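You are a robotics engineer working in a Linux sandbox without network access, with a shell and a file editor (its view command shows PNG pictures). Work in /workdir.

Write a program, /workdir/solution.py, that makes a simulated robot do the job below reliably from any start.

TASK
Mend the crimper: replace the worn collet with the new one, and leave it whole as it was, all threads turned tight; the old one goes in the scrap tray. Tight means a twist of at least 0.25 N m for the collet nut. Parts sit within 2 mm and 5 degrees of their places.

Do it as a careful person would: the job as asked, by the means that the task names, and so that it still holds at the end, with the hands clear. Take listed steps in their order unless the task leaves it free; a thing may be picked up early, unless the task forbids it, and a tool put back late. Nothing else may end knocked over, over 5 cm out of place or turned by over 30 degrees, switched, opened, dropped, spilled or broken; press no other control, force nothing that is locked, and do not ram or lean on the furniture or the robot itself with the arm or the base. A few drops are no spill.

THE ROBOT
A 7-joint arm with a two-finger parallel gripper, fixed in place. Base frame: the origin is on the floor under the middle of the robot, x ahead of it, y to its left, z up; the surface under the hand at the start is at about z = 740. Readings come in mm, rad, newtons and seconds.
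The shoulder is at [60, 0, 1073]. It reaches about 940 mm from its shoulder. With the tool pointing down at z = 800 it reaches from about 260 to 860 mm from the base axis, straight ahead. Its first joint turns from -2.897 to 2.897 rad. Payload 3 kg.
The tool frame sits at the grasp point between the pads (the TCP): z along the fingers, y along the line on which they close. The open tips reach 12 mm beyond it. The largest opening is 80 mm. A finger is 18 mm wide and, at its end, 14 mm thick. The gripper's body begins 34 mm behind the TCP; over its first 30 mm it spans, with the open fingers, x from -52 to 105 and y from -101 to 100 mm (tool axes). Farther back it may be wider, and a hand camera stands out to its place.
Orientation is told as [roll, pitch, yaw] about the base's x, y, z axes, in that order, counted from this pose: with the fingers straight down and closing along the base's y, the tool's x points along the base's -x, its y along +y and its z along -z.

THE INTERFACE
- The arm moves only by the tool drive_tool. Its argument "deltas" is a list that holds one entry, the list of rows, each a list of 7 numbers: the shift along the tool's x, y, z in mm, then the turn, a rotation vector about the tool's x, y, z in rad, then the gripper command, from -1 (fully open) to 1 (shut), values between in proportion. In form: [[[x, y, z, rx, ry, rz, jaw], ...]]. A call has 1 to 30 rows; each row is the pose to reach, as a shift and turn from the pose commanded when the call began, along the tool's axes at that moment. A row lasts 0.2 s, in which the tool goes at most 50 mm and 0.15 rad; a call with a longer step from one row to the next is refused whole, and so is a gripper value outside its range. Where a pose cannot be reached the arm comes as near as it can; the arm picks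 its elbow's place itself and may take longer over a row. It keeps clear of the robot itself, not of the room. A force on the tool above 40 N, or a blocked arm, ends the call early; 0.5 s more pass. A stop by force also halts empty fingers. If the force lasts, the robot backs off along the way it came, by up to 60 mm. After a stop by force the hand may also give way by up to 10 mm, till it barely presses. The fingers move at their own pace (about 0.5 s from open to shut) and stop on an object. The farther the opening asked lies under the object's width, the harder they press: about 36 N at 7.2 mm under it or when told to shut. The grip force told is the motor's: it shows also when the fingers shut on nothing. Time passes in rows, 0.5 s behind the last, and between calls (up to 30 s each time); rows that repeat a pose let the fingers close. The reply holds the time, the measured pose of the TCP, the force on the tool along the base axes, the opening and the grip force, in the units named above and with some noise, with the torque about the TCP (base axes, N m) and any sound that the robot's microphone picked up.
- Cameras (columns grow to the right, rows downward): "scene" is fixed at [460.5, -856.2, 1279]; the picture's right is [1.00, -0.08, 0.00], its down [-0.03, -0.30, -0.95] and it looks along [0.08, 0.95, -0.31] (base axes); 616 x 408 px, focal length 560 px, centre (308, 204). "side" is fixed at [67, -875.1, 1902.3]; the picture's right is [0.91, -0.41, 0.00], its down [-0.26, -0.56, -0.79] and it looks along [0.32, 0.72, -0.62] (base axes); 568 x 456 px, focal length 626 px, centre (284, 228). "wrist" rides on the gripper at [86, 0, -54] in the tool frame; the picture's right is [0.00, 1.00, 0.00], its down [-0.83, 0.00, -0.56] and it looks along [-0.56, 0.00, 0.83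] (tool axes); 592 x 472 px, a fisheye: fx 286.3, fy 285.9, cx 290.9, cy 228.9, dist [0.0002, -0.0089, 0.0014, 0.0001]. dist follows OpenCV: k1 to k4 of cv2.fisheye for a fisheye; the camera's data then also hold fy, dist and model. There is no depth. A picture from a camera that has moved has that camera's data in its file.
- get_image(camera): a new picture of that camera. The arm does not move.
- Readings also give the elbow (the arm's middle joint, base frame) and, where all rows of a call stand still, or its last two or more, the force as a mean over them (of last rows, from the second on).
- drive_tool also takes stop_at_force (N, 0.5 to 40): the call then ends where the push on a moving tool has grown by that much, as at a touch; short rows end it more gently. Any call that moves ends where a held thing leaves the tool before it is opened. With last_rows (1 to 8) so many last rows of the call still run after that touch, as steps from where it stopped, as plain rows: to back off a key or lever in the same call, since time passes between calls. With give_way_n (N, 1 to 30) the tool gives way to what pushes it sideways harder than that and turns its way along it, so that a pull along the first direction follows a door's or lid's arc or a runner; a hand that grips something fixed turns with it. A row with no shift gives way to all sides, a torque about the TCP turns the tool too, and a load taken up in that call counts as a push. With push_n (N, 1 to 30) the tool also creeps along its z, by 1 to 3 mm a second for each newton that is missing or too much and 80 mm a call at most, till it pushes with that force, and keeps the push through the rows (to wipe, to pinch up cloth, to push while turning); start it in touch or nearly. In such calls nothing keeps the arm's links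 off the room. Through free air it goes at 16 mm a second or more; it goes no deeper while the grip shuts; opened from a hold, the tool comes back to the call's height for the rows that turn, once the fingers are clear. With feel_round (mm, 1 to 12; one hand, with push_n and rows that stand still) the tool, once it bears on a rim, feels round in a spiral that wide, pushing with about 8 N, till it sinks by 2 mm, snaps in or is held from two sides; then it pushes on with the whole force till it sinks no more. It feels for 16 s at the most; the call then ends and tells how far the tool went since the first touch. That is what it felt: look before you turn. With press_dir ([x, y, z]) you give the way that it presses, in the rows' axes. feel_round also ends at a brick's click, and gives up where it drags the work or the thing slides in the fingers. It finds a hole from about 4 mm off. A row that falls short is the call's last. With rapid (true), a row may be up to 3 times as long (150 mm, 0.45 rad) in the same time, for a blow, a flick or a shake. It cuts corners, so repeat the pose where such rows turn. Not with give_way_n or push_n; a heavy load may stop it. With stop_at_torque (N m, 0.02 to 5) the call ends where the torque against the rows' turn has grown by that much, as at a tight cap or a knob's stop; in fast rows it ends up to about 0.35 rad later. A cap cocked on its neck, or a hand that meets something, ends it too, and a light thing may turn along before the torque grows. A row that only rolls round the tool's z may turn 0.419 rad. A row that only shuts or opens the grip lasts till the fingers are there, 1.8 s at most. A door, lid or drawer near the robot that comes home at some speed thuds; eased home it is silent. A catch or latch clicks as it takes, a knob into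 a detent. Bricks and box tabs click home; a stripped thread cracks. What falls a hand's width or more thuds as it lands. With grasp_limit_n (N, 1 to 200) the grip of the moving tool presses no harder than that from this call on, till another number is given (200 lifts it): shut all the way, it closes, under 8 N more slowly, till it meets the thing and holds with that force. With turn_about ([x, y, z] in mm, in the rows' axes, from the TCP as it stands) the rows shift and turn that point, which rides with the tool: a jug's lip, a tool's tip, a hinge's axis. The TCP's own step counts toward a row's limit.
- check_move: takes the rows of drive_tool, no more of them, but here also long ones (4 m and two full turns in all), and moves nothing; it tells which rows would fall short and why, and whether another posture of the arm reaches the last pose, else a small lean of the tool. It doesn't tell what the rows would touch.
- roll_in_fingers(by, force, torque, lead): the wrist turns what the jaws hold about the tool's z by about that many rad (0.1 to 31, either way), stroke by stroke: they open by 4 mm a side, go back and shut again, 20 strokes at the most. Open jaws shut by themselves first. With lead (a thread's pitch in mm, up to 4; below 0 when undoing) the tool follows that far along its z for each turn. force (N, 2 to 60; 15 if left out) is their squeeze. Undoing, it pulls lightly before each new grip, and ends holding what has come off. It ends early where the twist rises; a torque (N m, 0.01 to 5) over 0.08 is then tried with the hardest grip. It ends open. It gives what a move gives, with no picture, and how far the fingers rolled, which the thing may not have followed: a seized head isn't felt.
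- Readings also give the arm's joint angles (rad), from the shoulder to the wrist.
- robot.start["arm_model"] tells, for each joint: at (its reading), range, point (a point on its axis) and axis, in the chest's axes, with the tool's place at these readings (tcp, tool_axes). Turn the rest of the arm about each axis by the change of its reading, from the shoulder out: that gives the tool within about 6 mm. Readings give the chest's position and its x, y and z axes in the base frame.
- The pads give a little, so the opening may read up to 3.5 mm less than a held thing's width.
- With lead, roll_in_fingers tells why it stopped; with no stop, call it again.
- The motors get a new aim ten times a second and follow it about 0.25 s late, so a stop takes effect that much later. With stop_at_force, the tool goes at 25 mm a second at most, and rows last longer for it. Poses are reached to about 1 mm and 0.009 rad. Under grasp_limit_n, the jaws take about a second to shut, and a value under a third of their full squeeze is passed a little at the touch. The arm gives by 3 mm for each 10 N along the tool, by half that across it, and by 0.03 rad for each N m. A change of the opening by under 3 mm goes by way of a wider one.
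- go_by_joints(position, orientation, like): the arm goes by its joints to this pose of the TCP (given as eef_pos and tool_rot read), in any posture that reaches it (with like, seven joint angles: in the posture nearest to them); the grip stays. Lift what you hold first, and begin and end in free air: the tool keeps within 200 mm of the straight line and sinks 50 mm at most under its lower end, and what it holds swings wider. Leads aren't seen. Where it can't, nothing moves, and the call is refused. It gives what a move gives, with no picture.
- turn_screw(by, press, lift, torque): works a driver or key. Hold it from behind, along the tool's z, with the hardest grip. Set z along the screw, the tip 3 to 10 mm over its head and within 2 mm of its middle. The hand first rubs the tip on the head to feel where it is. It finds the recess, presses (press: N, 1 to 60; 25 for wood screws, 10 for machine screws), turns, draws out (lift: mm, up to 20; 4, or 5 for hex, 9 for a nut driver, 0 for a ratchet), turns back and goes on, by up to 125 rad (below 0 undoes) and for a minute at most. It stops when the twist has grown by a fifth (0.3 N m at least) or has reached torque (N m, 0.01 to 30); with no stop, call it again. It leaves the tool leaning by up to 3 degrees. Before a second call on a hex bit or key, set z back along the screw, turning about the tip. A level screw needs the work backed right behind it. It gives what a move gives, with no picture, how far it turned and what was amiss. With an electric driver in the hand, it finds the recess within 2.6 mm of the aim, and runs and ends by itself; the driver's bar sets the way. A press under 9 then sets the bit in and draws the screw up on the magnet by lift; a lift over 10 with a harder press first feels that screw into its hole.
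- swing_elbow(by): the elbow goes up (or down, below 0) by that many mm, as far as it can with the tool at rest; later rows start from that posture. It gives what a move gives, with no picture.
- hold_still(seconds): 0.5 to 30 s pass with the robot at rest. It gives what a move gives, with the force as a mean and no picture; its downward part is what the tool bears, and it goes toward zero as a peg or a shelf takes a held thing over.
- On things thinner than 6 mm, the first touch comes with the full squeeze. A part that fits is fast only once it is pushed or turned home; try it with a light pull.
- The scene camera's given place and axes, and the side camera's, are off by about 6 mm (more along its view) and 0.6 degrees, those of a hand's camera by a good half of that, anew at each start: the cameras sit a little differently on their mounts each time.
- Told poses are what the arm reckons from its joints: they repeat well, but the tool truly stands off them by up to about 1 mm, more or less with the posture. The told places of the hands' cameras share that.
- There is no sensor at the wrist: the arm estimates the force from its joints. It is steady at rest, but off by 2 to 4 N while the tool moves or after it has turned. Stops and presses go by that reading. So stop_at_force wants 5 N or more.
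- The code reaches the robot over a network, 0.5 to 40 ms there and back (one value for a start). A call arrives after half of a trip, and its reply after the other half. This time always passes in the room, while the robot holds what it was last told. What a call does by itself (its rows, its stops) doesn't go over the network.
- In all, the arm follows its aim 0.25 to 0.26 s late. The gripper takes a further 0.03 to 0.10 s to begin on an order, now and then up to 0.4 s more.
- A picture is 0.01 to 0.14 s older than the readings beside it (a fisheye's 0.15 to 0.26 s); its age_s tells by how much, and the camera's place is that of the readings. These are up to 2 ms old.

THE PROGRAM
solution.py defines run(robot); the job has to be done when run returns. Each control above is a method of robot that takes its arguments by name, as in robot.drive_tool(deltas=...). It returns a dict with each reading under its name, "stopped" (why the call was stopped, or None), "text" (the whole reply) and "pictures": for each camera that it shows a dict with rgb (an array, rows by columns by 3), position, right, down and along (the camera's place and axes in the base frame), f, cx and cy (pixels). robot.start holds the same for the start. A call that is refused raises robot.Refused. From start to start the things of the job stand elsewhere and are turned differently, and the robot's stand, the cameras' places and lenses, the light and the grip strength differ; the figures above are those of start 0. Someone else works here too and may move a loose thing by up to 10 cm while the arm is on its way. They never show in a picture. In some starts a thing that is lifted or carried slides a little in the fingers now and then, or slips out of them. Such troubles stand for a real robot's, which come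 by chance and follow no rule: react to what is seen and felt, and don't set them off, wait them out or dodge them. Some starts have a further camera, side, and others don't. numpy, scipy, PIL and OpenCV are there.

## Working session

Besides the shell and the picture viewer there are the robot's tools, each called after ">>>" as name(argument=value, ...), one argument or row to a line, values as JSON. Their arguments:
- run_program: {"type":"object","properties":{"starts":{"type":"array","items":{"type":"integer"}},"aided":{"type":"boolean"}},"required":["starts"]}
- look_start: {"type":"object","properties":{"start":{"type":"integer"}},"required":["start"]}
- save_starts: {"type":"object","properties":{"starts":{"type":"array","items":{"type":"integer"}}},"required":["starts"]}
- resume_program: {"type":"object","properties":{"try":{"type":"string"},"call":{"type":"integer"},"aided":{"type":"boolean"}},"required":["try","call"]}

Start 0 reads:
time_s: 0.0
eef_pos: [406.6, 377.8, 1024.4]
tool_rot: [0.0, 0.0, 0.0]
force: [0.0, 0.0, 0.0]
wrist_torque: [0.0, 0.0, 0.0]
opening: 80.2
grip_force: 0.1
joint angles: [0.826, -0.049, 0.003, 2.255, 0.0, 0.937, 0.829]
elbow: [104.9, 48.9, 1393.0]
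chest position: [0.2, -0.1, 1073.1]
chest axes: [[1.0, -0.0002, 0.0], [0.0002, 1.0, 0.0], [0.0, 0.0, 1.0]]
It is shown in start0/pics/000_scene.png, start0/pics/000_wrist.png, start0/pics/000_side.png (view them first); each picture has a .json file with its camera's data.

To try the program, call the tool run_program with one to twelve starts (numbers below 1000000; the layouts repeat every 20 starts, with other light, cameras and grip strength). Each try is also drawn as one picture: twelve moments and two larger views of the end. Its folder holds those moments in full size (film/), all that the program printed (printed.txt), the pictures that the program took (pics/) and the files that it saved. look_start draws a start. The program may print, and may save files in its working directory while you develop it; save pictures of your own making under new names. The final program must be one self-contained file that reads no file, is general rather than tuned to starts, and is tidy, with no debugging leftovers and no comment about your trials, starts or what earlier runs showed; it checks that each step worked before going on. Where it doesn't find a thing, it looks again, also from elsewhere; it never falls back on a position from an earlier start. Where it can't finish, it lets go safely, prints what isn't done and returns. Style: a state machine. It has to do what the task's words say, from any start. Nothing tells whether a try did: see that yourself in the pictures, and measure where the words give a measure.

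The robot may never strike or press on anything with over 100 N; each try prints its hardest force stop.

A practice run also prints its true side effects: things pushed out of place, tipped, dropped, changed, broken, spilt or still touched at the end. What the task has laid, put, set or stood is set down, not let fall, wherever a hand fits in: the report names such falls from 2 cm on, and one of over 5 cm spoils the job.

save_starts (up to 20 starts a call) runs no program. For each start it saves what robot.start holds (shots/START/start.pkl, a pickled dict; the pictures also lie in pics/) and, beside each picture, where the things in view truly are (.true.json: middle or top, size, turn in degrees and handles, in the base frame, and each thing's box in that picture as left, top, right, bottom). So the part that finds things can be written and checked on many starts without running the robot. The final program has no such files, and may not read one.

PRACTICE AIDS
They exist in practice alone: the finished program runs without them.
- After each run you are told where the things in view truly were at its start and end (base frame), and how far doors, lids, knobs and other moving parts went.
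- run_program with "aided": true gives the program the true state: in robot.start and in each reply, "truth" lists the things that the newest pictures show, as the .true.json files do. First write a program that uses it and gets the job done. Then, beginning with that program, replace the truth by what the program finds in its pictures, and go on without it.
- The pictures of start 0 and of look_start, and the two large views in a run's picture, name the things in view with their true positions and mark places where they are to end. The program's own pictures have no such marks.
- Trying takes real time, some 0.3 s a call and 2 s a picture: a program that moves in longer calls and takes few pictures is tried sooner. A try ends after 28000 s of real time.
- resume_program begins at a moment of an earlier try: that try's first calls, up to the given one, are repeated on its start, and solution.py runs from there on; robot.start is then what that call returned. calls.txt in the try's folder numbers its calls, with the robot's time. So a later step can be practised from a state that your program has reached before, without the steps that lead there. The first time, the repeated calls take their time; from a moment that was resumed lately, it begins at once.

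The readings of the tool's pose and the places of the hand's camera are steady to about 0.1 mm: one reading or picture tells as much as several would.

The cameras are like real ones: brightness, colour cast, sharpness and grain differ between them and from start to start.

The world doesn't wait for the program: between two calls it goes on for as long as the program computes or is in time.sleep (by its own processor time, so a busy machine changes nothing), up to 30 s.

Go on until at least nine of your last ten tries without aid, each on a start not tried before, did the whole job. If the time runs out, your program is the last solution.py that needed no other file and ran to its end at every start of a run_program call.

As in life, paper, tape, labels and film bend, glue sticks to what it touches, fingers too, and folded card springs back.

```bash
cd /workdir; ls -laR . | head -50; cat start0/pics/*.json; nproc; free -g; python3 -V
```

```text
.:
total 16
drwxr-xr-x  4 agent agent 4096 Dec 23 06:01 .
drwxr-xr-x 22 root  root  4096 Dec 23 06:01 ..
drwxr-xr-x  2 agent agent 4096 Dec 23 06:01 pics
drwxr-xr-x  3 agent agent 4096 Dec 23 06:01 start0

./pics:
total 8
drwxr-xr-x 2 agent agent 4096 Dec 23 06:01 .
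drwxr-xr-x 4 agent agent 4096 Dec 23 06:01 ..

./start0:
total 12
drwxr-xr-x 3 agent agent 4096 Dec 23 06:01 .
drwxr-xr-x 4 agent agent 4096 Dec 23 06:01 ..
drwxr-xr-x 2 agent agent 4096 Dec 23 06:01 pics

./start0/pics:
total 1120
drwxr-xr-x 2 agent agent   4096 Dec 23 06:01 .
drwxr-xr-x 3 agent agent   4096 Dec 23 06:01 ..
-rw-r--r-- 1 agent agent    196 Jan  1  1970 000_scene.json
-rw-r--r-- 1 agent agent 374882 Jan  1  1970 000_scene.png
-rw-r--r-- 1 agent agent    195 Jan  1  1970 000_side.json
-rw-r--r-- 1 agent agent 368271 Jan  1  1970 000_side.png
-rw-r--r-- 1 agent agent    270 Jan  1  1970 000_wrist.json
-rw-r--r-- 1 agent agent 377339 Jan  1  1970 000_wrist.png
{"position": [460.5, -856.2, 1279.0], "right": [0.9965, -0.0831, 0.0], "down": [-0.0254, -0.3042, -0.9523], "along": [0.0792, 0.949, -0.3052], "f": 560.5, "cx": 308.0, "cy": 204.0, "age_s": 0.069}{"position": [67.0, -875.1, 1902.3], "right": [0.9108, -0.4128, 0.0], "down": [-0.255, -0.5626, -0.7864], "along": [0.3246, 0.7163, -0.6177], "f": 626.4, "cx": 284.0, "cy": 228.0, "age_s": 0.101}{"position": [320.1, 377.4, 1078.3], "right": [0.001, 1.0, -0.0008], "down": [0.8276, -0.0003, 0.5613], "along": [0.5613, -0.0012, -0.8276], "f": 286.3, "cx": 290.9, "cy": 228.9, "fy": 285.9, "dist": [0.0002, -0.0089, 0.0014, 0.0001], "model": "fisheye", "age_s": 0.232}2
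               total        used        free      shared  buff/cache   available
Mem:               3           0           3           0           0           3
Swap:              0           0           0
Python 3.13.15
```

View /workdir/start0/pics/000_scene.png

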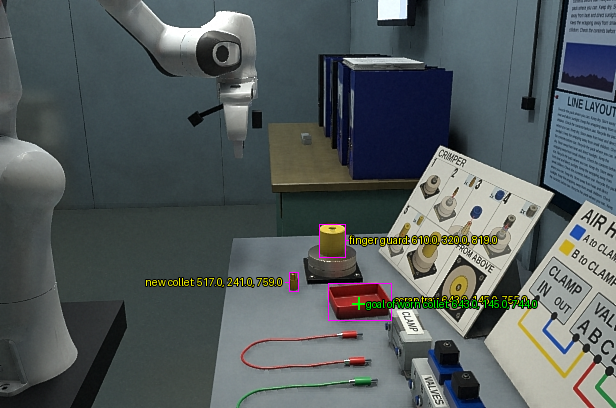

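View /workdir/start0/pics/000_wrist.png

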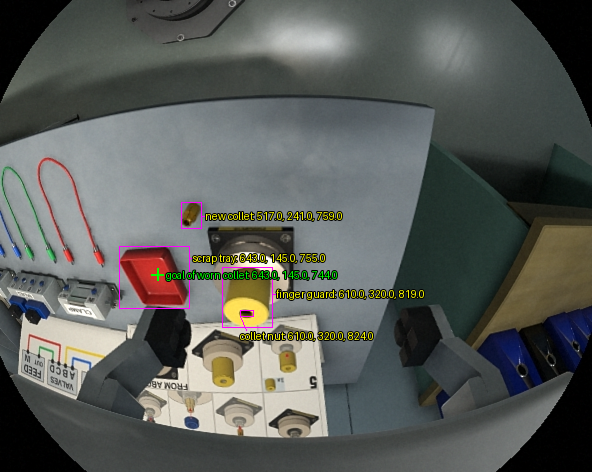

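View /workdir/start0/pics/000_side.png

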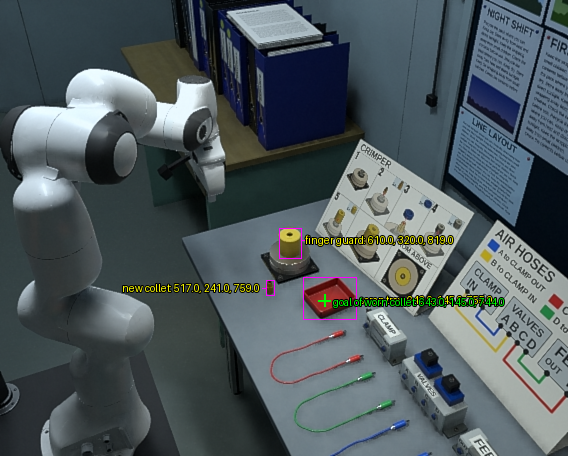

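>>> save_starts(
  starts=[0,1,2,3,4,5,6,7,8,9,10,11,12,13,14,15,16,17,18,19],
)

```text
shots/0: start.pkl, pics/000_scene.true.json, pics/000_wrist.true.json, pics/000_side.true.json
shots/1: start.pkl, pics/000_scene.true.json, pics/000_wrist.true.json, pics/000_side.true.json
shots/2: start.pkl, pics/000_scene.true.json, pics/000_wrist.true.json, pics/000_side.true.json
shots/3: start.pkl, pics/000_scene.true.json, pics/000_wrist.true.json, pics/000_side.true.json
shots/4: start.pkl, pics/000_scene.true.json, pics/000_wrist.true.json, pics/000_side.true.json
shots/5: start.pkl, pics/000_scene.true.json, pics/000_wrist.true.json, pics/000_side.true.json
shots/6: start.pkl, pics/000_scene.true.json, pics/000_wrist.true.json, pics/000_side.true.json
shots/7: start.pkl, pics/000_scene.true.json, pics/000_wrist.true.json, pics/000_side.true.json
shots/8: start.pkl, pics/000_scene.true.json, pics/000_wrist.true.json, pics/000_side.true.json
shots/9: start.pkl, pics/000_scene.true.json, pics/000_wrist.true.json, pics/000_side.true.json
shots/10: start.pkl, pics/000_scene.true.json, pics/000_wrist.true.json, pics/000_side.true.json
shots/11: start.pkl, pics/000_scene.true.json, pics/000_wrist.true.json, pics/000_side.true.json
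shots/12: start.pkl, pics/000_scene.true.json, pics/000_wrist.true.json, pics/000_side.true.json
shots/13: start.pkl, pics/000_scene.true.json, pics/000_wrist.true.json, pics/000_side.true.json
shots/14: start.pkl, pics/000_scene.true.json, pics/000_wrist.true.json, pics/000_side.true.json
shots/15: start.pkl, pics/000_scene.true.json, pics/000_wrist.true.json, pics/000_side.true.json
shots/16: start.pkl, pics/000_scene.true.json, pics/000_wrist.true.json, pics/000_side.true.json
shots/17: start.pkl, pics/000_scene.true.json, pics/000_wrist.true.json, pics/000_side.true.json
shots/18: start.pkl, pics/000_scene.true.json, pics/000_wrist.true.json, pics/000_side.true.json
shots/19: start.pkl, pics/000_scene.true.json, pics/000_wrist.true.json, pics/000_side.true.json
```

```bash
cd /workdir; ls shots/0 shots/0/pics; cat shots/0/pics/*.true.json; python3 -c "
import pickle
d=pickle.load(open('shots/0/start.pkl','rb'))
for k,v in d.items():
    if k=='pictures':
        for c,p in v.items(): print(c,{a:(b if a!='rgb' else b.shape) for a,b in p.items()})
    else: print(k,v)
"; pip list 2>/dev/null
```

```text
shots/0:
pics
start.pkl

shots/0/pics:
000_scene.json
000_scene.png
000_scene.true.json
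000_side.json
000_side.png
000_side.true.json
000_wrist.json
000_wrist.png
000_wrist.true.json
{"time_s": 0.0, "things": [{"name": "new collet", "centre": [517.0, 241.0, 759.0], "size": [20.0, 20.0, 38.0], "yaw": 42.0, "tilt": 0, "foot_top_z": [740.0, 778.0], "box": [289, 272, 298, 291]}, {"name": "collet nut", "centre": [610.0, 320.0, 824.0], "size": [43.0, 43.0, 33.0], "yaw": -90.0, "tilt": 0, "foot_top_z": [808.0, 841.0]}, {"name": "finger guard", "centre": [610.0, 320.0, 819.0], "size": [59.0, 59.0, 58.0], "yaw": -90.0, "tilt": 0, "foot_top_z": [790.0, 848.0], "box": [319, 224, 345, 257]}, {"name": "scrap", "top": [643.0, 145.0, 744.0], "size": [84.0, 104.0], "yaw": 95.0}, {"name": "scrap tray", "centre": [643.0, 145.0, 755.0], "size": [90.0, 110.0, 30.0], "yaw": 95.0, "tilt": 0, "foot_top_z": [740.0, 770.0], "box": [328, 283, 391, 320]}]}{"time_s": 0.0, "things": [{"name": "new collet", "centre": [517.0, 241.0, 759.0], "size": [20.0, 20.0, 38.0], "yaw": 42.0, "tilt": 0, "foot_top_z": [740.0, 778.0], "box": [266, 280, 274, 295]}, {"name": "collet nut", "centre": [610.0, 320.0, 824.0], "size": [43.0, 43.0, 33.0], "yaw": -90.0, "tilt": 0, "foot_top_z": [808.0, 841.0]}, {"name": "finger guard", "centre": [610.0, 320.0, 819.0], "size": [59.0, 59.0, 58.0], "yaw": -90.0, "tilt": 0, "foot_top_z": [790.0, 848.0], "box": [279, 228, 301, 258]}, {"name": "scrap", "top": [643.0, 145.0, 744.0], "size": [84.0, 104.0], "yaw": 95.0}, {"name": "scrap tray", "centre": [643.0, 145.0, 755.0], "size": [90.0, 110.0, 30.0], "yaw": 95.0, "tilt": 0, "foot_top_z": [740.0, 770.0], "box": [303, 277, 356, 319]}]}{"time_s": 0.0, "things": [{"name": "new collet", "centre": [517.0, 241.0, 759.0], "size": [20.0, 20.0, 38.0], "yaw": 42.0, "tilt": 0, "foot_top_z": [740.0, 778.0], "box": [181, 202, 201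, 228]}, {"name": "collet nut", "centre": [610.0, 320.0, 824.0], "size": [43.0, 43.0, 33.0], "yaw": -90.0, "tilt": 0, "foot_top_z": [808.0, 841.0], "box": [240, 310, 253, 316]}, {"name": "finger guard", "centre": [610.0, 320.0, 819.0], "size": [59.0, 59.0, 58.0], "yaw": -90.0, "tilt": 0, "foot_top_z": [790.0, 848.0], "box": [222, 267, 272, 327]}, {"name": "scrap", "top": [643.0, 145.0, 744.0], "size": [84.0, 104.0], "yaw": 95.0}, {"name": "scrap tray", "centre": [643.0, 145.0, 755.0], "size": [90.0, 110.0, 30.0], "yaw": 95.0, "tilt": 0, "foot_top_z": [740.0, 770.0], "box": [119, 246, 189, 308]}]}stopped None
text time_s: 0.0
eef_pos: [406.6, 377.8, 1024.4]
tool_rot: [0.0, 0.0, 0.0]
force: [0.0, 0.0, 0.0]
wrist_torque: [0.0, 0.0, 0.0]
opening: 80.2
grip_force: 0.1
joint angles: [0.826, -0.049, 0.003, 2.255, 0.0, 0.937, 0.829]
elbow: [104.9, 48.9, 1393.0]
chest position: [0.2, -0.1, 1073.1]
chest axes: [[1.0, -0.0002, 0.0], [0.0002, 1.0, 0.0], [0.0, 0.0, 1.0]]
time_s 0.0
eef_pos [406.6, 377.8, 1024.4]
tool_rot [0.0, 0.0, 0.0]
force [0.0, 0.0, 0.0]
wrist_torque [0.0, 0.0, 0.0]
opening 80.2
grip_force 0.1
joint angles [0.826, -0.049, 0.003, 2.255, 0.0, 0.937, 0.829]
elbow [104.9, 48.9, 1393.0]
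chest position [0.2, -0.1, 1073.1]
chest axes [[1.0, -0.0002, 0.0], [0.0002, 1.0, 0.0], [0.0, 0.0, 1.0]]
scene {'position': array([ 460.5, -856.2, 1279. ]), 'right': array([ 0.9965, -0.0831,  0.    ]), 'down': array([-0.0254, -0.3042, -0.9523]), 'along': array([ 0.0792,  0.949 , -0.3052]), 'f': 560.5, 'cx': 308.0, 'cy': 204.0, 'age_s': 0.069, 'rgb': (408, 616, 3)}
wrist {'position': array([ 320.1,  377.4, 1078.3]), 'right': array([ 1.e-03,  1.e+00, -8.e-04]), 'down': array([ 8.276e-01, -3.000e-04,  5.613e-01]), 'along': array([ 0.5613, -0.0012, -0.8276]), 'f': 286.3, 'cx': 290.9, 'cy': 228.9, 'fy': 285.9, 'dist': array([ 0.0002, -0.0089,  0.0014,  0.0001]), 'model': 'fisheye', 'age_s': 0.232, 'rgb': (472, 592, 3)}
side {'position': array([  67. , -875.1, 1902.3]), 'right': array([ 0.9108, -0.4128,  0.    ]), 'down': array([-0.255 , -0.5626, -0.7864]), 'along': array([ 0.3246,  0.7163, -0.6177]), 'f': 626.4, 'cx': 284.0, 'cy': 228.0, 'age_s': 0.101, 'rgb': (456, 568, 3)}
arm_model {'at': [0.82572, -0.04922, 0.00262, 2.25444, 0.00035, 0.93742, 0.82868], 'range': [[-2.86234, 2.86234], [-1.72788, 1.72788], [-2.86234, 2.86234], [0.10472, 3.03687], [-2.86234, 2.86234], [-0.57596, 3.12414], [-3.64774, 2.07694]], 'point': [[60.0, 0.0, 0.0], [60.0, 0.0, 0.0], [49.5, -11.4, 315.6], [105.2, 49.3, 319.7], [347.3, 313.2, 158.5], [347.3, 313.2, 158.5], [406.7, 378.0, 51.4]], 'axis': [[0.0, 0.0, 1.0], [-0.7351, 0.678, 0.0], [-0.0333, -0.0361, 0.9988], [-0.7369, 0.676, -0.0001], [0.5445, 0.5935, -0.5927], [-0.7368, 0.6762, 0.0001], [-0.0008, -0.0007, -1.0]], 'slides': [False, False, False, False, False, False, False], 'tcp': [406.7, 377.9, -48.6], 'tool_axes': [[-1.0, 0.0004, 0.0008], [0.0004, 1.0, -0.0007], [-0.0008, -0.0007, -1.0]]}
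```

```bash
cd /workdir; cat > mont.py <<'E'
import pickle,cv2,numpy as np,json,glob
for cam in ['scene','wrist','side']:
    ims=[]
    for s in range(20):
        d=pickle.load(open(f'shots/{s}/start.pkl','rb'))
        if cam in d['pictures']:
            im=cv2.resize(d['pictures'][cam]['rgb'][:,:,::-1],(500,380),interpolation=cv2.INTER_AREA).copy()
        else: im=np.zeros((380,500,3),np.uint8)
        cv2.putText(im,str(s),(5,25),0,0.8,(0,255,255),2)
        ims.append(im)
    for h in range(2):
        sub=ims[h*10:h*10+10]+[np.zeros_like(ims[0])]*2
        cv2.imwrite(f'pics/m_{cam}{h}.png',np.vstack([np.hstack(sub[i*4:i*4+4]) for i in range(3)]))
for s in range(20):
    d=pickle.load(open(f'shots/{s}/start.pkl','rb'))
    print(s,d['eef_pos'],d['tool_rot'],d['chest position'],d['joint angles'],list(d['pictures']))
    T={}
    for f in glob.glob(f'shots/{s}/pics/*.true.json'):
        for t in json.load(open(f))['things']: T[t['name']]=t
    for n,t in T.items(): print('    ',n,t.get('centre',t.get('top')),t['size'],t['yaw'],t.get('foot_top_z'))
E
python3 mont.py
```

```text
0 [406.6, 377.8, 1024.4] [0.0, 0.0, 0.0] [0.2, -0.1, 1073.1] [0.826, -0.049, 0.003, 2.255, 0.0, 0.937, 0.829] ['scene', 'wrist', 'side']
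     new collet [517.0, 241.0, 759.0] [20.0, 20.0, 38.0] 42.0 [740.0, 778.0]
     collet nut [610.0, 320.0, 824.0] [43.0, 43.0, 33.0] -90.0 [808.0, 841.0]
     finger guard [610.0, 320.0, 819.0] [59.0, 59.0, 58.0] -90.0 [790.0, 848.0]
     scrap [643.0, 145.0, 744.0] [84.0, 104.0] 95.0 None
     scrap tray [643.0, 145.0, 755.0] [90.0, 110.0, 30.0] 95.0 [740.0, 770.0]
1 [210.9, 449.5, 1097.4] [0.0, 0.0, 0.0] [0.2, 0.0, 1073.0] [1.237, -0.239, 0.009, 2.267, 0.002, 1.114, 1.246] ['scene', 'wrist', 'side']
     new collet [549.0, 162.0, 759.0] [20.0, 20.0, 38.0] -130.0 [740.0, 778.0]
     collet nut [510.0, 270.0, 824.0] [43.0, 43.0, 33.0] -90.0 [808.0, 841.0]
     finger guard [510.0, 270.0, 819.0] [59.0, 59.0, 58.0] -90.0 [790.0, 848.0]
     worn collet [510.0, 270.0, 820.0] [20.0, 20.0, 38.0] -90.0 [801.0, 839.0]
     scrap [580.0, 425.0, 744.0] [84.0, 104.0] -90.0 None
2 [372.6, 405.1, 1108.9] [0.0, 0.0, 0.0] [0.2, -0.0, 1073.0] [0.906, -0.134, 0.007, 2.126, 0.002, 1.15, 0.913] ['scene', 'wrist', 'side']
     new collet [702.0, 270.0, 759.0] [20.0, 20.0, 38.0] 87.0 [740.0, 778.0]
     collet nut [560.0, 370.0, 824.0] [43.0, 43.0, 33.0] -90.0 [808.0, 841.0]
     finger guard [560.0, 370.0, 819.0] [59.0, 59.0, 58.0] -90.0 [790.0, 848.0]
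     worn collet [560.0, 370.0, 820.0] [20.0, 20.0, 38.0] -90.0 [801.0, 839.0]
     scrap [584.0, 217.0, 744.0] [84.0, 104.0] 10.0 None
3 [364.8, 309.8, 1038.7] [0.002, 0.0, 0.0] [-0.0, 0.0, 1073.1] [0.789, -0.302, 0.005, 2.485, 0.003, 0.955, 0.791] ['scene', 'wrist', 'side']
     new collet [739.0, 295.0, 759.0] [20.0, 20.0, 38.0] -81.0 [740.0, 778.0]
     collet nut [610.0, 320.0, 824.0] [43.0, 43.0, 33.0] -90.0 [808.0, 841.0]
     finger guard [610.0, 320.0, 819.0] [59.0, 59.0, 58.0] -90.0 [790.0, 848.0]
     scrap [680.0, 475.0, 744.0] [84.0, 104.0] -90.0 None
4 [289.6, 388.6, 1119.9] [-0.002, 0.0, 0.0] [-0.1, -0.1, 1072.9] [1.244, -0.33, -0.188, 2.29, -0.066, 1.178, 1.091] ['scene', 'wrist', 'side']
     new collet [496.0, 69.0, 759.0] [20.0, 20.0, 38.0] -113.0 [740.0, 778.0]
     collet nut [510.0, 170.0, 824.0] [43.0, 43.0, 33.0] -90.0 [808.0, 841.0]
     finger guard [510.0, 170.0, 819.0] [59.0, 59.0, 58.0] -90.0 [790.0, 848.0]
     scrap [580.0, 325.0, 744.0] [84.0, 104.0] -90.0 None
5 [422.7, -113.6, 1113.9] [0.0, -0.002, -0.002] [0.1, -0.1, 1072.8] [-0.283, -0.553, -0.017, 2.499, -0.01, 1.194, -0.293] ['scene', 'wrist', 'side']
     new collet [681.0, 55.0, 759.0] [20.0, 20.0, 38.0] 170.0 [740.0, 778.0]
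     collet nut [660.0, 170.0, 824.0] [43.0, 43.0, 33.0] -90.0 [808.0, 841.0]
     finger guard [660.0, 170.0, 819.0] [59.0, 59.0, 58.0] -90.0 [790.0, 848.0]
     scrap [730.0, 325.0, 744.0] [84.0, 104.0] -90.0 NoneTraceback (most recent call last):
  File "/workdir/mont.py", line 20, in <module>
    for n,t in T.items(): print('    ',n,t.get('centre',t.get('top')),t['size'],t['yaw'],t.get('foot_top_z'))
                                                                      ~^^^^^^^^
KeyError: 'size'
```

```bash
cd /workdir; sed -i "s/print('    ',n,t.get('centre',t.get('top')),t\['size'\],t\['yaw'\],t.get('foot_top_z'))/print('    ',{k:v for k,v in t.items() if k not in ('box','tilt')})/" mont.py; python3 mont.py | tail -n +35
```

```text
     {'name': 'green air hose', 'centre': [543.0, -300.0, 743.0], 'corners': [[638.0, -342.0, 746.0], [638.0, -258.0, 746.0], [475.0, -273.0, 742.0], [483.0, -332.0, 742.0]], 'top_z': 747.0}
     {'name': 'red plug', 'centre': [659.0, -202.0, 746.0], 'size': [13.0, 13.0, 46.0], 'yaw': -90.0, 'foot_top_z': [740.0, 753.0]}
6 [317.2, 426.1, 1106.1] [0.0, 0.0, 0.0] [0.0, -0.0, 1072.9] [1.012, -0.175, 0.016, 2.176, 0.003, 1.14, 1.025] ['scene', 'wrist', 'side']
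     {'name': 'new collet', 'centre': [363.0, 389.0, 759.0], 'size': [20.0, 20.0, 38.0], 'yaw': -66.0, 'foot_top_z': [740.0, 778.0]}
     {'name': 'collet nut', 'centre': [510.0, 320.0, 824.0], 'size': [43.0, 43.0, 33.0], 'yaw': -90.0, 'foot_top_z': [808.0, 841.0]}
     {'name': 'finger guard', 'centre': [510.0, 320.0, 819.0], 'size': [59.0, 59.0, 58.0], 'yaw': -90.0, 'foot_top_z': [790.0, 848.0]}
     {'name': 'scrap', 'top': [580.0, 475.0, 744.0], 'size': [84.0, 104.0], 'yaw': -90.0}
     {'name': 'scrap tray', 'centre': [580.0, 475.0, 755.0], 'size': [90.0, 110.0, 30.0], 'yaw': -90.0, 'foot_top_z': [740.0, 770.0]}
7 [401.0, 390.8, 1027.0] [-0.002, -0.002, -0.004] [-0.1, -0.1, 1073.0] [0.843, -0.037, 0.01, 2.231, -0.002, 0.948, 0.859] ['scene', 'wrist', 'side']
     {'name': 'new collet', 'centre': [503.0, 168.0, 759.0], 'size': [20.0, 20.0, 38.0], 'yaw': 97.0, 'foot_top_z': [740.0, 778.0]}
     {'name': 'collet nut', 'centre': [460.0, 370.0, 824.0], 'size': [43.0, 43.0, 33.0], 'yaw': -90.0, 'foot_top_z': [808.0, 841.0]}
     {'name': 'finger guard', 'centre': [460.0, 370.0, 819.0], 'size': [59.0, 59.0, 58.0], 'yaw': -90.0, 'foot_top_z': [790.0, 848.0]}
     {'name': 'worn collet', 'centre': [460.0, 370.0, 820.0], 'size': [20.0, 20.0, 38.0], 'yaw': -90.0, 'foot_top_z': [801.0, 839.0]}
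     {'name': 'scrap', 'top': [530.0, 525.0, 744.0], 'size': [84.0, 104.0], 'yaw': -90.0}
     {'name': 'scrap tray', 'centre': [530.0, 525.0, 755.0], 'size': [90.0, 110.0, 30.0], 'yaw': -90.0, 'foot_top_z': [740.0, 770.0]}
     {'name': 'leaflet', 'centre': [710.0, 314.0, 873.0], 'size': [420.0, 193.0, 265.0], 'yaw': -91.0, 'foot_top_z': [740.0, 1005.0]}
     {'name': 'red plug', 'centre': [459.0, 82.0, 746.0], 'size': [13.0, 13.0, 46.0], 'yaw': -90.0, 'foot_top_z': [740.0, 753.0]}
8 [383.2, -60.7, 1114.0] [0.0, 0.0, 0.0] [-0.0, -0.1, 1073.2] [-0.04, -0.737, -0.122, 2.62, -0.086, 1.257, -0.105] ['scene', 'wrist', 'side']
     {'name': 'new collet', 'centre': [509.0, -7.0, 759.0], 'size': [20.0, 20.0, 38.0], 'yaw': -118.0, 'foot_top_z': [740.0, 778.0]}
     {'name': 'collet nut', 'centre': [510.0, 170.0, 824.0], 'size': [43.0, 43.0, 33.0], 'yaw': -90.0, 'foot_top_z': [808.0, 841.0]}
     {'name': 'finger guard', 'centre': [510.0, 170.0, 819.0], 'size': [59.0, 59.0, 58.0], 'yaw': -90.0, 'foot_top_z': [790.0, 848.0]}
     {'name': 'scrap', 'top': [580.0, 325.0, 744.0], 'size': [84.0, 104.0], 'yaw': -90.0}
     {'name': 'red air hose', 'centre': [393.0, -160.0, 743.0], 'corners': [[488.0, -202.0, 746.0], [488.0, -118.0, 746.0], [332.0, -128.0, 742.0], [323.0, -188.0, 742.0]], 'top_z': 747.0}
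     {'name': 'red plug', 'centre': [509.0, -202.0, 746.0], 'size': [13.0, 13.0, 46.0], 'yaw': -90.0, 'foot_top_z': [740.0, 753.0]}
     {'name': 'green plug', 'centre': [509.0, -258.0, 746.0], 'size': [13.0, 13.0, 46.0], 'yaw': -90.0, 'foot_top_z': [740.0, 753.0]}
     {'name': 'green air hose', 'centre': [393.0, -300.0, 743.0], 'corners': [[488.0, -342.0, 746.0], [488.0, -258.0, 746.0], [325.0, -273.0, 742.0], [333.0, -332.0, 742.0]], 'top_z': 747.0}
9 [535.8, -14.4, 1042.8] [0.0, 0.002, -0.002] [-0.1, 0.1, 1073.0] [0.005, -0.18, -0.035, 2.351, -0.007, 0.972, -0.024] ['scene', 'wrist', 'side']
     {'name': 'new collet', 'centre': [681.0, 278.0, 759.0], 'size': [20.0, 20.0, 38.0], 'yaw': 56.0, 'foot_top_z': [740.0, 778.0]}
     {'name': 'collet nut', 'centre': [610.0, 370.0, 824.0], 'size': [43.0, 43.0, 33.0], 'yaw': -90.0, 'foot_top_z': [808.0, 841.0]}
     {'name': 'finger guard', 'centre': [610.0, 370.0, 819.0], 'size': [59.0, 59.0, 58.0], 'yaw': -90.0, 'foot_top_z': [790.0, 848.0]}
     {'name': 'scrap', 'top': [680.0, 525.0, 744.0], 'size': [84.0, 104.0], 'yaw': -90.0}
     {'name': 'red plug', 'centre': [609.0, 82.0, 746.0], 'size': [13.0, 13.0, 46.0], 'yaw': -90.0, 'foot_top_z': [740.0, 753.0]}
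     {'name': 'green plug', 'centre': [609.0, -142.0, 746.0], 'size': [13.0, 13.0, 46.0], 'yaw': -90.0, 'foot_top_z': [740.0, 753.0]}
     {'name': 'red air hose', 'centre': [493.0, 40.0, 743.0], 'corners': [[588.0, -2.0, 746.0], [588.0, 82.0, 746.0], [432.0, 72.0, 742.0], [423.0, 12.0, 742.0]], 'top_z': 747.0}
     {'name': 'green air hose', 'centre': [493.0, -100.0, 743.0], 'corners': [[588.0, -142.0, 746.0], [588.0, -58.0, 746.0], [425.0, -73.0, 742.0], [433.0, -132.0, 742.0]], 'top_z': 747.0}
10 [482.9, 71.9, 1074.7] [0.002, 0.003, -0.005] [0.1, 0.1, 1072.8] [0.168, -0.36, 0.002, 2.442, 0.003, 1.063, 0.171] ['scene', 'wrist', 'side']
     {'name': 'new collet', 'centre': [562.0, 57.0, 759.0], 'size': [20.0, 20.0, 38.0], 'yaw': 16.0, 'foot_top_z': [740.0, 778.0]}
     {'name': 'collet nut', 'centre': [560.0, 220.0, 824.0], 'size': [43.0, 43.0, 33.0], 'yaw': -90.0, 'foot_top_z': [808.0, 841.0]}
     {'name': 'finger guard', 'centre': [560.0, 220.0, 819.0], 'size': [59.0, 59.0, 58.0], 'yaw': -90.0, 'foot_top_z': [790.0, 848.0]}
     {'name': 'scrap', 'top': [630.0, 375.0, 744.0], 'size': [84.0, 104.0], 'yaw': -90.0}
     {'name': 'red plug', 'centre': [559.0, -152.0, 746.0], 'size': [13.0, 13.0, 46.0], 'yaw': -90.0, 'foot_top_z': [740.0, 753.0]}
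     {'name': 'red air hose', 'centre': [443.0, -110.0, 743.0], 'corners': [[538.0, -152.0, 746.0], [538.0, -68.0, 746.0], [382.0, -78.0, 742.0], [373.0, -138.0, 742.0]], 'top_z': 747.0}
     {'name': 'green plug', 'centre': [559.0, -208.0, 746.0], 'size': [13.0, 13.0, 46.0], 'yaw': -90.0, 'foot_top_z': [740.0, 753.0]}
11 [320.3, 432.4, 1040.3] [0.0, 0.0, 0.0] [-0.1, -0.1, 1072.9] [0.993, -0.094, 0.035, 2.262, 0.003, 0.972, 1.026] ['scene', 'wrist', 'side']
     {'name': 'new collet', 'centre': [649.0, 114.0, 759.0], 'size': [20.0, 20.0, 38.0], 'yaw': -52.0, 'foot_top_z': [740.0, 778.0]}
     {'name': 'collet nut', 'centre': [510.0, 220.0, 824.0], 'size': [43.0, 43.0, 33.0], 'yaw': -90.0, 'foot_top_z': [808.0, 841.0]}
     {'name': 'finger guard', 'centre': [510.0, 220.0, 819.0], 'size': [59.0, 59.0, 58.0], 'yaw': -90.0, 'foot_top_z': [790.0, 848.0]}
     {'name': 'scrap', 'top': [580.0, 375.0, 744.0], 'size': [84.0, 104.0], 'yaw': -90.0}
     {'name': 'scrap tray', 'centre': [580.0, 375.0, 755.0], 'size': [90.0, 110.0, 30.0], 'yaw': -90.0, 'foot_top_z': [740.0, 770.0]}
12 [467.4, 127.6, 1030.2] [0.0, 0.002, 0.0] [0.0, 0.1, 1072.7] [0.288, -0.312, 0.014, 2.519, 0.007, 0.937, 0.298] ['scene', 'wrist', 'side']
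     {'name': 'new collet', 'centre': [697.0, 66.0, 759.0], 'size': [20.0, 20.0, 38.0], 'yaw': 153.0, 'foot_top_z': [740.0, 778.0]}
     {'name': 'collet nut', 'centre': [610.0, 270.0, 824.0], 'size': [43.0, 43.0, 33.0], 'yaw': -90.0, 'foot_top_z': [808.0, 841.0]}
     {'name': 'finger guard', 'centre': [610.0, 270.0, 819.0], 'size': [59.0, 59.0, 58.0], 'yaw': -90.0, 'foot_top_z': [790.0, 848.0]}
     {'name': 'scrap', 'top': [680.0, 425.0, 744.0], 'size': [84.0, 104.0], 'yaw': -90.0}
     {'name': 'red air hose', 'centre': [493.0, -60.0, 743.0], 'corners': [[588.0, -102.0, 746.0], [588.0, -18.0, 746.0], [432.0, -28.0, 742.0], [423.0, -88.0, 742.0]], 'top_z': 747.0}
     {'name': 'red plug', 'centre': [609.0, -102.0, 746.0], 'size': [13.0, 13.0, 46.0], 'yaw': -90.0, 'foot_top_z': [740.0, 753.0]}
     {'name': 'green plug', 'centre': [609.0, -158.0, 746.0], 'size': [13.0, 13.0, 46.0], 'yaw': -90.0, 'foot_top_z': [740.0, 753.0]}
     {'name': 'green air hose', 'centre': [493.0, -200.0, 743.0], 'corners': [[588.0, -242.0, 746.0], [588.0, -158.0, 746.0], [425.0, -173.0, 742.0], [433.0, -232.0, 742.0]], 'top_z': 747.0}
13 [352.6, 369.2, 1114.2] [0.0, 0.0, 0.0] [0.1, -0.0, 1073.0] [0.871, -0.262, 0.028, 2.244, 0.009, 1.157, 0.895] ['scene', 'wrist', 'side']
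     {'name': 'new collet', 'centre': [625.0, 202.0, 759.0], 'size': [20.0, 20.0, 38.0], 'yaw': -159.0, 'foot_top_z': [740.0, 778.0]}
     {'name': 'collet nut', 'centre': [510.0, 270.0, 824.0], 'size': [43.0, 43.0, 33.0], 'yaw': -90.0, 'foot_top_z': [808.0, 841.0]}
     {'name': 'finger guard', 'centre': [510.0, 270.0, 819.0], 'size': [59.0, 59.0, 58.0], 'yaw': -90.0, 'foot_top_z': [790.0, 848.0]}
     {'name': 'worn collet', 'centre': [510.0, 270.0, 820.0], 'size': [20.0, 20.0, 38.0], 'yaw': -90.0, 'foot_top_z': [801.0, 839.0]}
     {'name': 'scrap', 'top': [580.0, 425.0, 744.0], 'size': [84.0, 104.0], 'yaw': -90.0}
     {'name': 'scrap tray', 'centre': [580.0, 425.0, 755.0], 'size': [90.0, 110.0, 30.0], 'yaw': -90.0, 'foot_top_z': [740.0, 770.0]}
14 [514.5, 215.3, 1123.7] [0.0, -0.002, 0.002] [0.1, -0.0, 1073.0] [0.435, -0.169, 0.009, 2.126, 0.0, 1.185, 0.442] ['scene', 'wrist', 'side']
     {'name': 'new collet', 'centre': [617.0, 375.0, 759.0], 'size': [20.0, 20.0, 38.0], 'yaw': -49.0, 'foot_top_z': [740.0, 778.0]}
     {'name': 'collet nut', 'centre': [510.0, 320.0, 824.0], 'size': [43.0, 43.0, 33.0], 'yaw': -90.0, 'foot_top_z': [808.0, 841.0]}
     {'name': 'finger guard', 'centre': [510.0, 320.0, 819.0], 'size': [59.0, 59.0, 58.0], 'yaw': -90.0, 'foot_top_z': [790.0, 848.0]}
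     {'name': 'worn collet', 'centre': [510.0, 320.0, 820.0], 'size': [20.0, 20.0, 38.0], 'yaw': -90.0, 'foot_top_z': [801.0, 839.0]}
     {'name': 'scrap', 'top': [580.0, 475.0, 744.0], 'size': [84.0, 104.0], 'yaw': -90.0}
     {'name': 'leaflet', 'centre': [792.0, 301.0, 873.0], 'size': [420.0, 193.0, 265.0], 'yaw': -83.0, 'foot_top_z': [740.0, 1005.0]}
     {'name': 'red plug', 'centre': [509.0, 32.0, 746.0], 'size': [13.0, 13.0, 46.0], 'yaw': -90.0, 'foot_top_z': [740.0, 753.0]}
15 [405.3, 362.3, 1048.7] [0.0, 0.0, 0.0] [-0.0, -0.0, 1073.1] [0.792, -0.115, 0.017, 2.264, 0.002, 0.993, 0.808] ['scene', 'wrist', 'side']
     {'name': 'new collet', 'centre': [725.0, 127.0, 759.0], 'size': [20.0, 20.0, 38.0], 'yaw': -105.0, 'foot_top_z': [740.0, 778.0]}
     {'name': 'collet nut', 'centre': [610.0, 170.0, 824.0], 'size': [43.0, 43.0, 33.0], 'yaw': -90.0, 'foot_top_z': [808.0, 841.0]}
     {'name': 'finger guard', 'centre': [610.0, 170.0, 819.0], 'size': [59.0, 59.0, 58.0], 'yaw': -90.0, 'foot_top_z': [790.0, 848.0]}
     {'name': 'scrap', 'top': [680.0, 325.0, 744.0], 'size': [84.0, 104.0], 'yaw': -90.0}
     {'name': 'scrap tray', 'centre': [680.0, 325.0, 755.0], 'size': [90.0, 110.0, 30.0], 'yaw': -90.0, 'foot_top_z': [740.0, 770.0]}
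16 [521.4, 44.7, 1120.0] [0.0, 0.0, 0.0] [-0.0, -0.1, 1073.0] [0.093, -0.288, 0.003, 2.255, 0.0, 1.173, 0.096] ['scene', 'wrist', 'side']
     {'name': 'new collet', 'centre': [692.0, 246.0, 759.0], 'size': [20.0, 20.0, 38.0], 'yaw': 50.0, 'foot_top_z': [740.0, 778.0]}
     {'name': 'collet nut', 'centre': [560.0, 220.0, 824.0], 'size': [43.0, 43.0, 33.0], 'yaw': -90.0, 'foot_top_z': [808.0, 841.0]}
     {'name': 'finger guard', 'centre': [560.0, 220.0, 819.0], 'size': [59.0, 59.0, 58.0], 'yaw': -90.0, 'foot_top_z': [790.0, 848.0]}
     {'name': 'worn collet', 'centre': [560.0, 220.0, 820.0], 'size': [20.0, 20.0, 38.0], 'yaw': -90.0, 'foot_top_z': [801.0, 839.0]}
     {'name': 'scrap', 'top': [630.0, 375.0, 744.0], 'size': [84.0, 104.0], 'yaw': -90.0}
     {'name': 'red plug', 'centre': [559.0, -152.0, 746.0], 'size': [13.0, 13.0, 46.0], 'yaw': -90.0, 'foot_top_z': [740.0, 753.0]}
     {'name': 'red air hose', 'centre': [443.0, -110.0, 743.0], 'corners': [[538.0, -152.0, 746.0], [538.0, -68.0, 746.0], [382.0, -78.0, 742.0], [373.0, -138.0, 742.0]], 'top_z': 747.0}
17 [536.5, -122.2, 1106.8] [0.0, 0.0, 0.0] [-0.0, -0.0, 1072.9] [0.166, -0.209, -0.393, 2.192, -0.087, 1.145, -0.182] ['scene', 'wrist', 'side']
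     {'name': 'new collet', 'centre': [491.0, 391.0, 759.0], 'size': [20.0, 20.0, 38.0], 'yaw': 156.0, 'foot_top_z': [740.0, 778.0]}
     {'name': 'collet nut', 'centre': [560.0, 270.0, 824.0], 'size': [43.0, 43.0, 33.0], 'yaw': -90.0, 'foot_top_z': [808.0, 841.0]}
     {'name': 'finger guard', 'centre': [560.0, 270.0, 819.0], 'size': [59.0, 59.0, 58.0], 'yaw': -90.0, 'foot_top_z': [790.0, 848.0]}
     {'name': 'worn collet', 'centre': [560.0, 270.0, 820.0], 'size': [20.0, 20.0, 38.0], 'yaw': -90.0, 'foot_top_z': [801.0, 839.0]}
     {'name': 'scrap', 'top': [630.0, 425.0, 744.0], 'size': [84.0, 104.0], 'yaw': -90.0}
     {'name': 'red plug', 'centre': [559.0, -18.0, 746.0], 'size': [13.0, 13.0, 46.0], 'yaw': -90.0, 'foot_top_z': [740.0, 753.0]}
     {'name': 'green plug', 'centre': [559.0, -242.0, 746.0], 'size': [13.0, 13.0, 46.0], 'yaw': -90.0, 'foot_top_z': [740.0, 753.0]}
     {'name': 'red air hose', 'centre': [443.0, -60.0, 743.0], 'corners': [[538.0, -102.0, 746.0], [538.0, -18.0, 746.0], [382.0, -28.0, 742.0], [373.0, -88.0, 742.0]], 'top_z': 747.0}
     {'name': 'green air hose', 'centre': [443.0, -200.0, 743.0], 'corners': [[538.0, -242.0, 746.0], [538.0, -158.0, 746.0], [375.0, -173.0, 742.0], [383.0, -232.0, 742.0]], 'top_z': 747.0}
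18 [212.7, 513.9, 1131.4] [0.0, 0.0, 0.0] [-0.1, -0.1, 1072.8] [1.269, -0.073, 0.012, 1.997, 0.0, 1.216, 1.283] ['scene', 'wrist', 'side']
     {'name': 'new collet', 'centre': [498.0, 263.0, 759.0], 'size': [20.0, 20.0, 38.0], 'yaw': 53.0, 'foot_top_z': [740.0, 778.0]}
     {'name': 'finger guard', 'centre': [610.0, 220.0, 819.0], 'size': [59.0, 59.0, 58.0], 'yaw': -90.0, 'foot_top_z': [790.0, 848.0]}
     {'name': 'scrap', 'top': [680.0, 375.0, 744.0], 'size': [84.0, 104.0], 'yaw': -90.0}
19 [376.4, 115.6, 1105.3] [0.0, -0.002, 0.0] [0.2, -0.0, 1072.8] [0.412, -0.7, -0.052, 2.623, -0.037, 1.216, 0.384] ['scene', 'wrist', 'side']
     {'name': 'new collet', 'centre': [458.0, 277.0, 759.0], 'size': [20.0, 20.0, 38.0], 'yaw': -55.0, 'foot_top_z': [740.0, 778.0]}
     {'name': 'finger guard', 'centre': [510.0, 170.0, 819.0], 'size': [59.0, 59.0, 58.0], 'yaw': -90.0, 'foot_top_z': [790.0, 848.0]}
     {'name': 'worn collet', 'centre': [510.0, 170.0, 820.0], 'size': [20.0, 20.0, 38.0], 'yaw': -90.0, 'foot_top_z': [801.0, 839.0]}
     {'name': 'scrap', 'top': [580.0, 325.0, 744.0], 'size': [84.0, 104.0], 'yaw': -90.0}
     {'name': 'red plug', 'centre': [509.0, -118.0, 746.0], 'size': [13.0, 13.0, 46.0], 'yaw': -90.0, 'foot_top_z': [740.0, 753.0]}
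```

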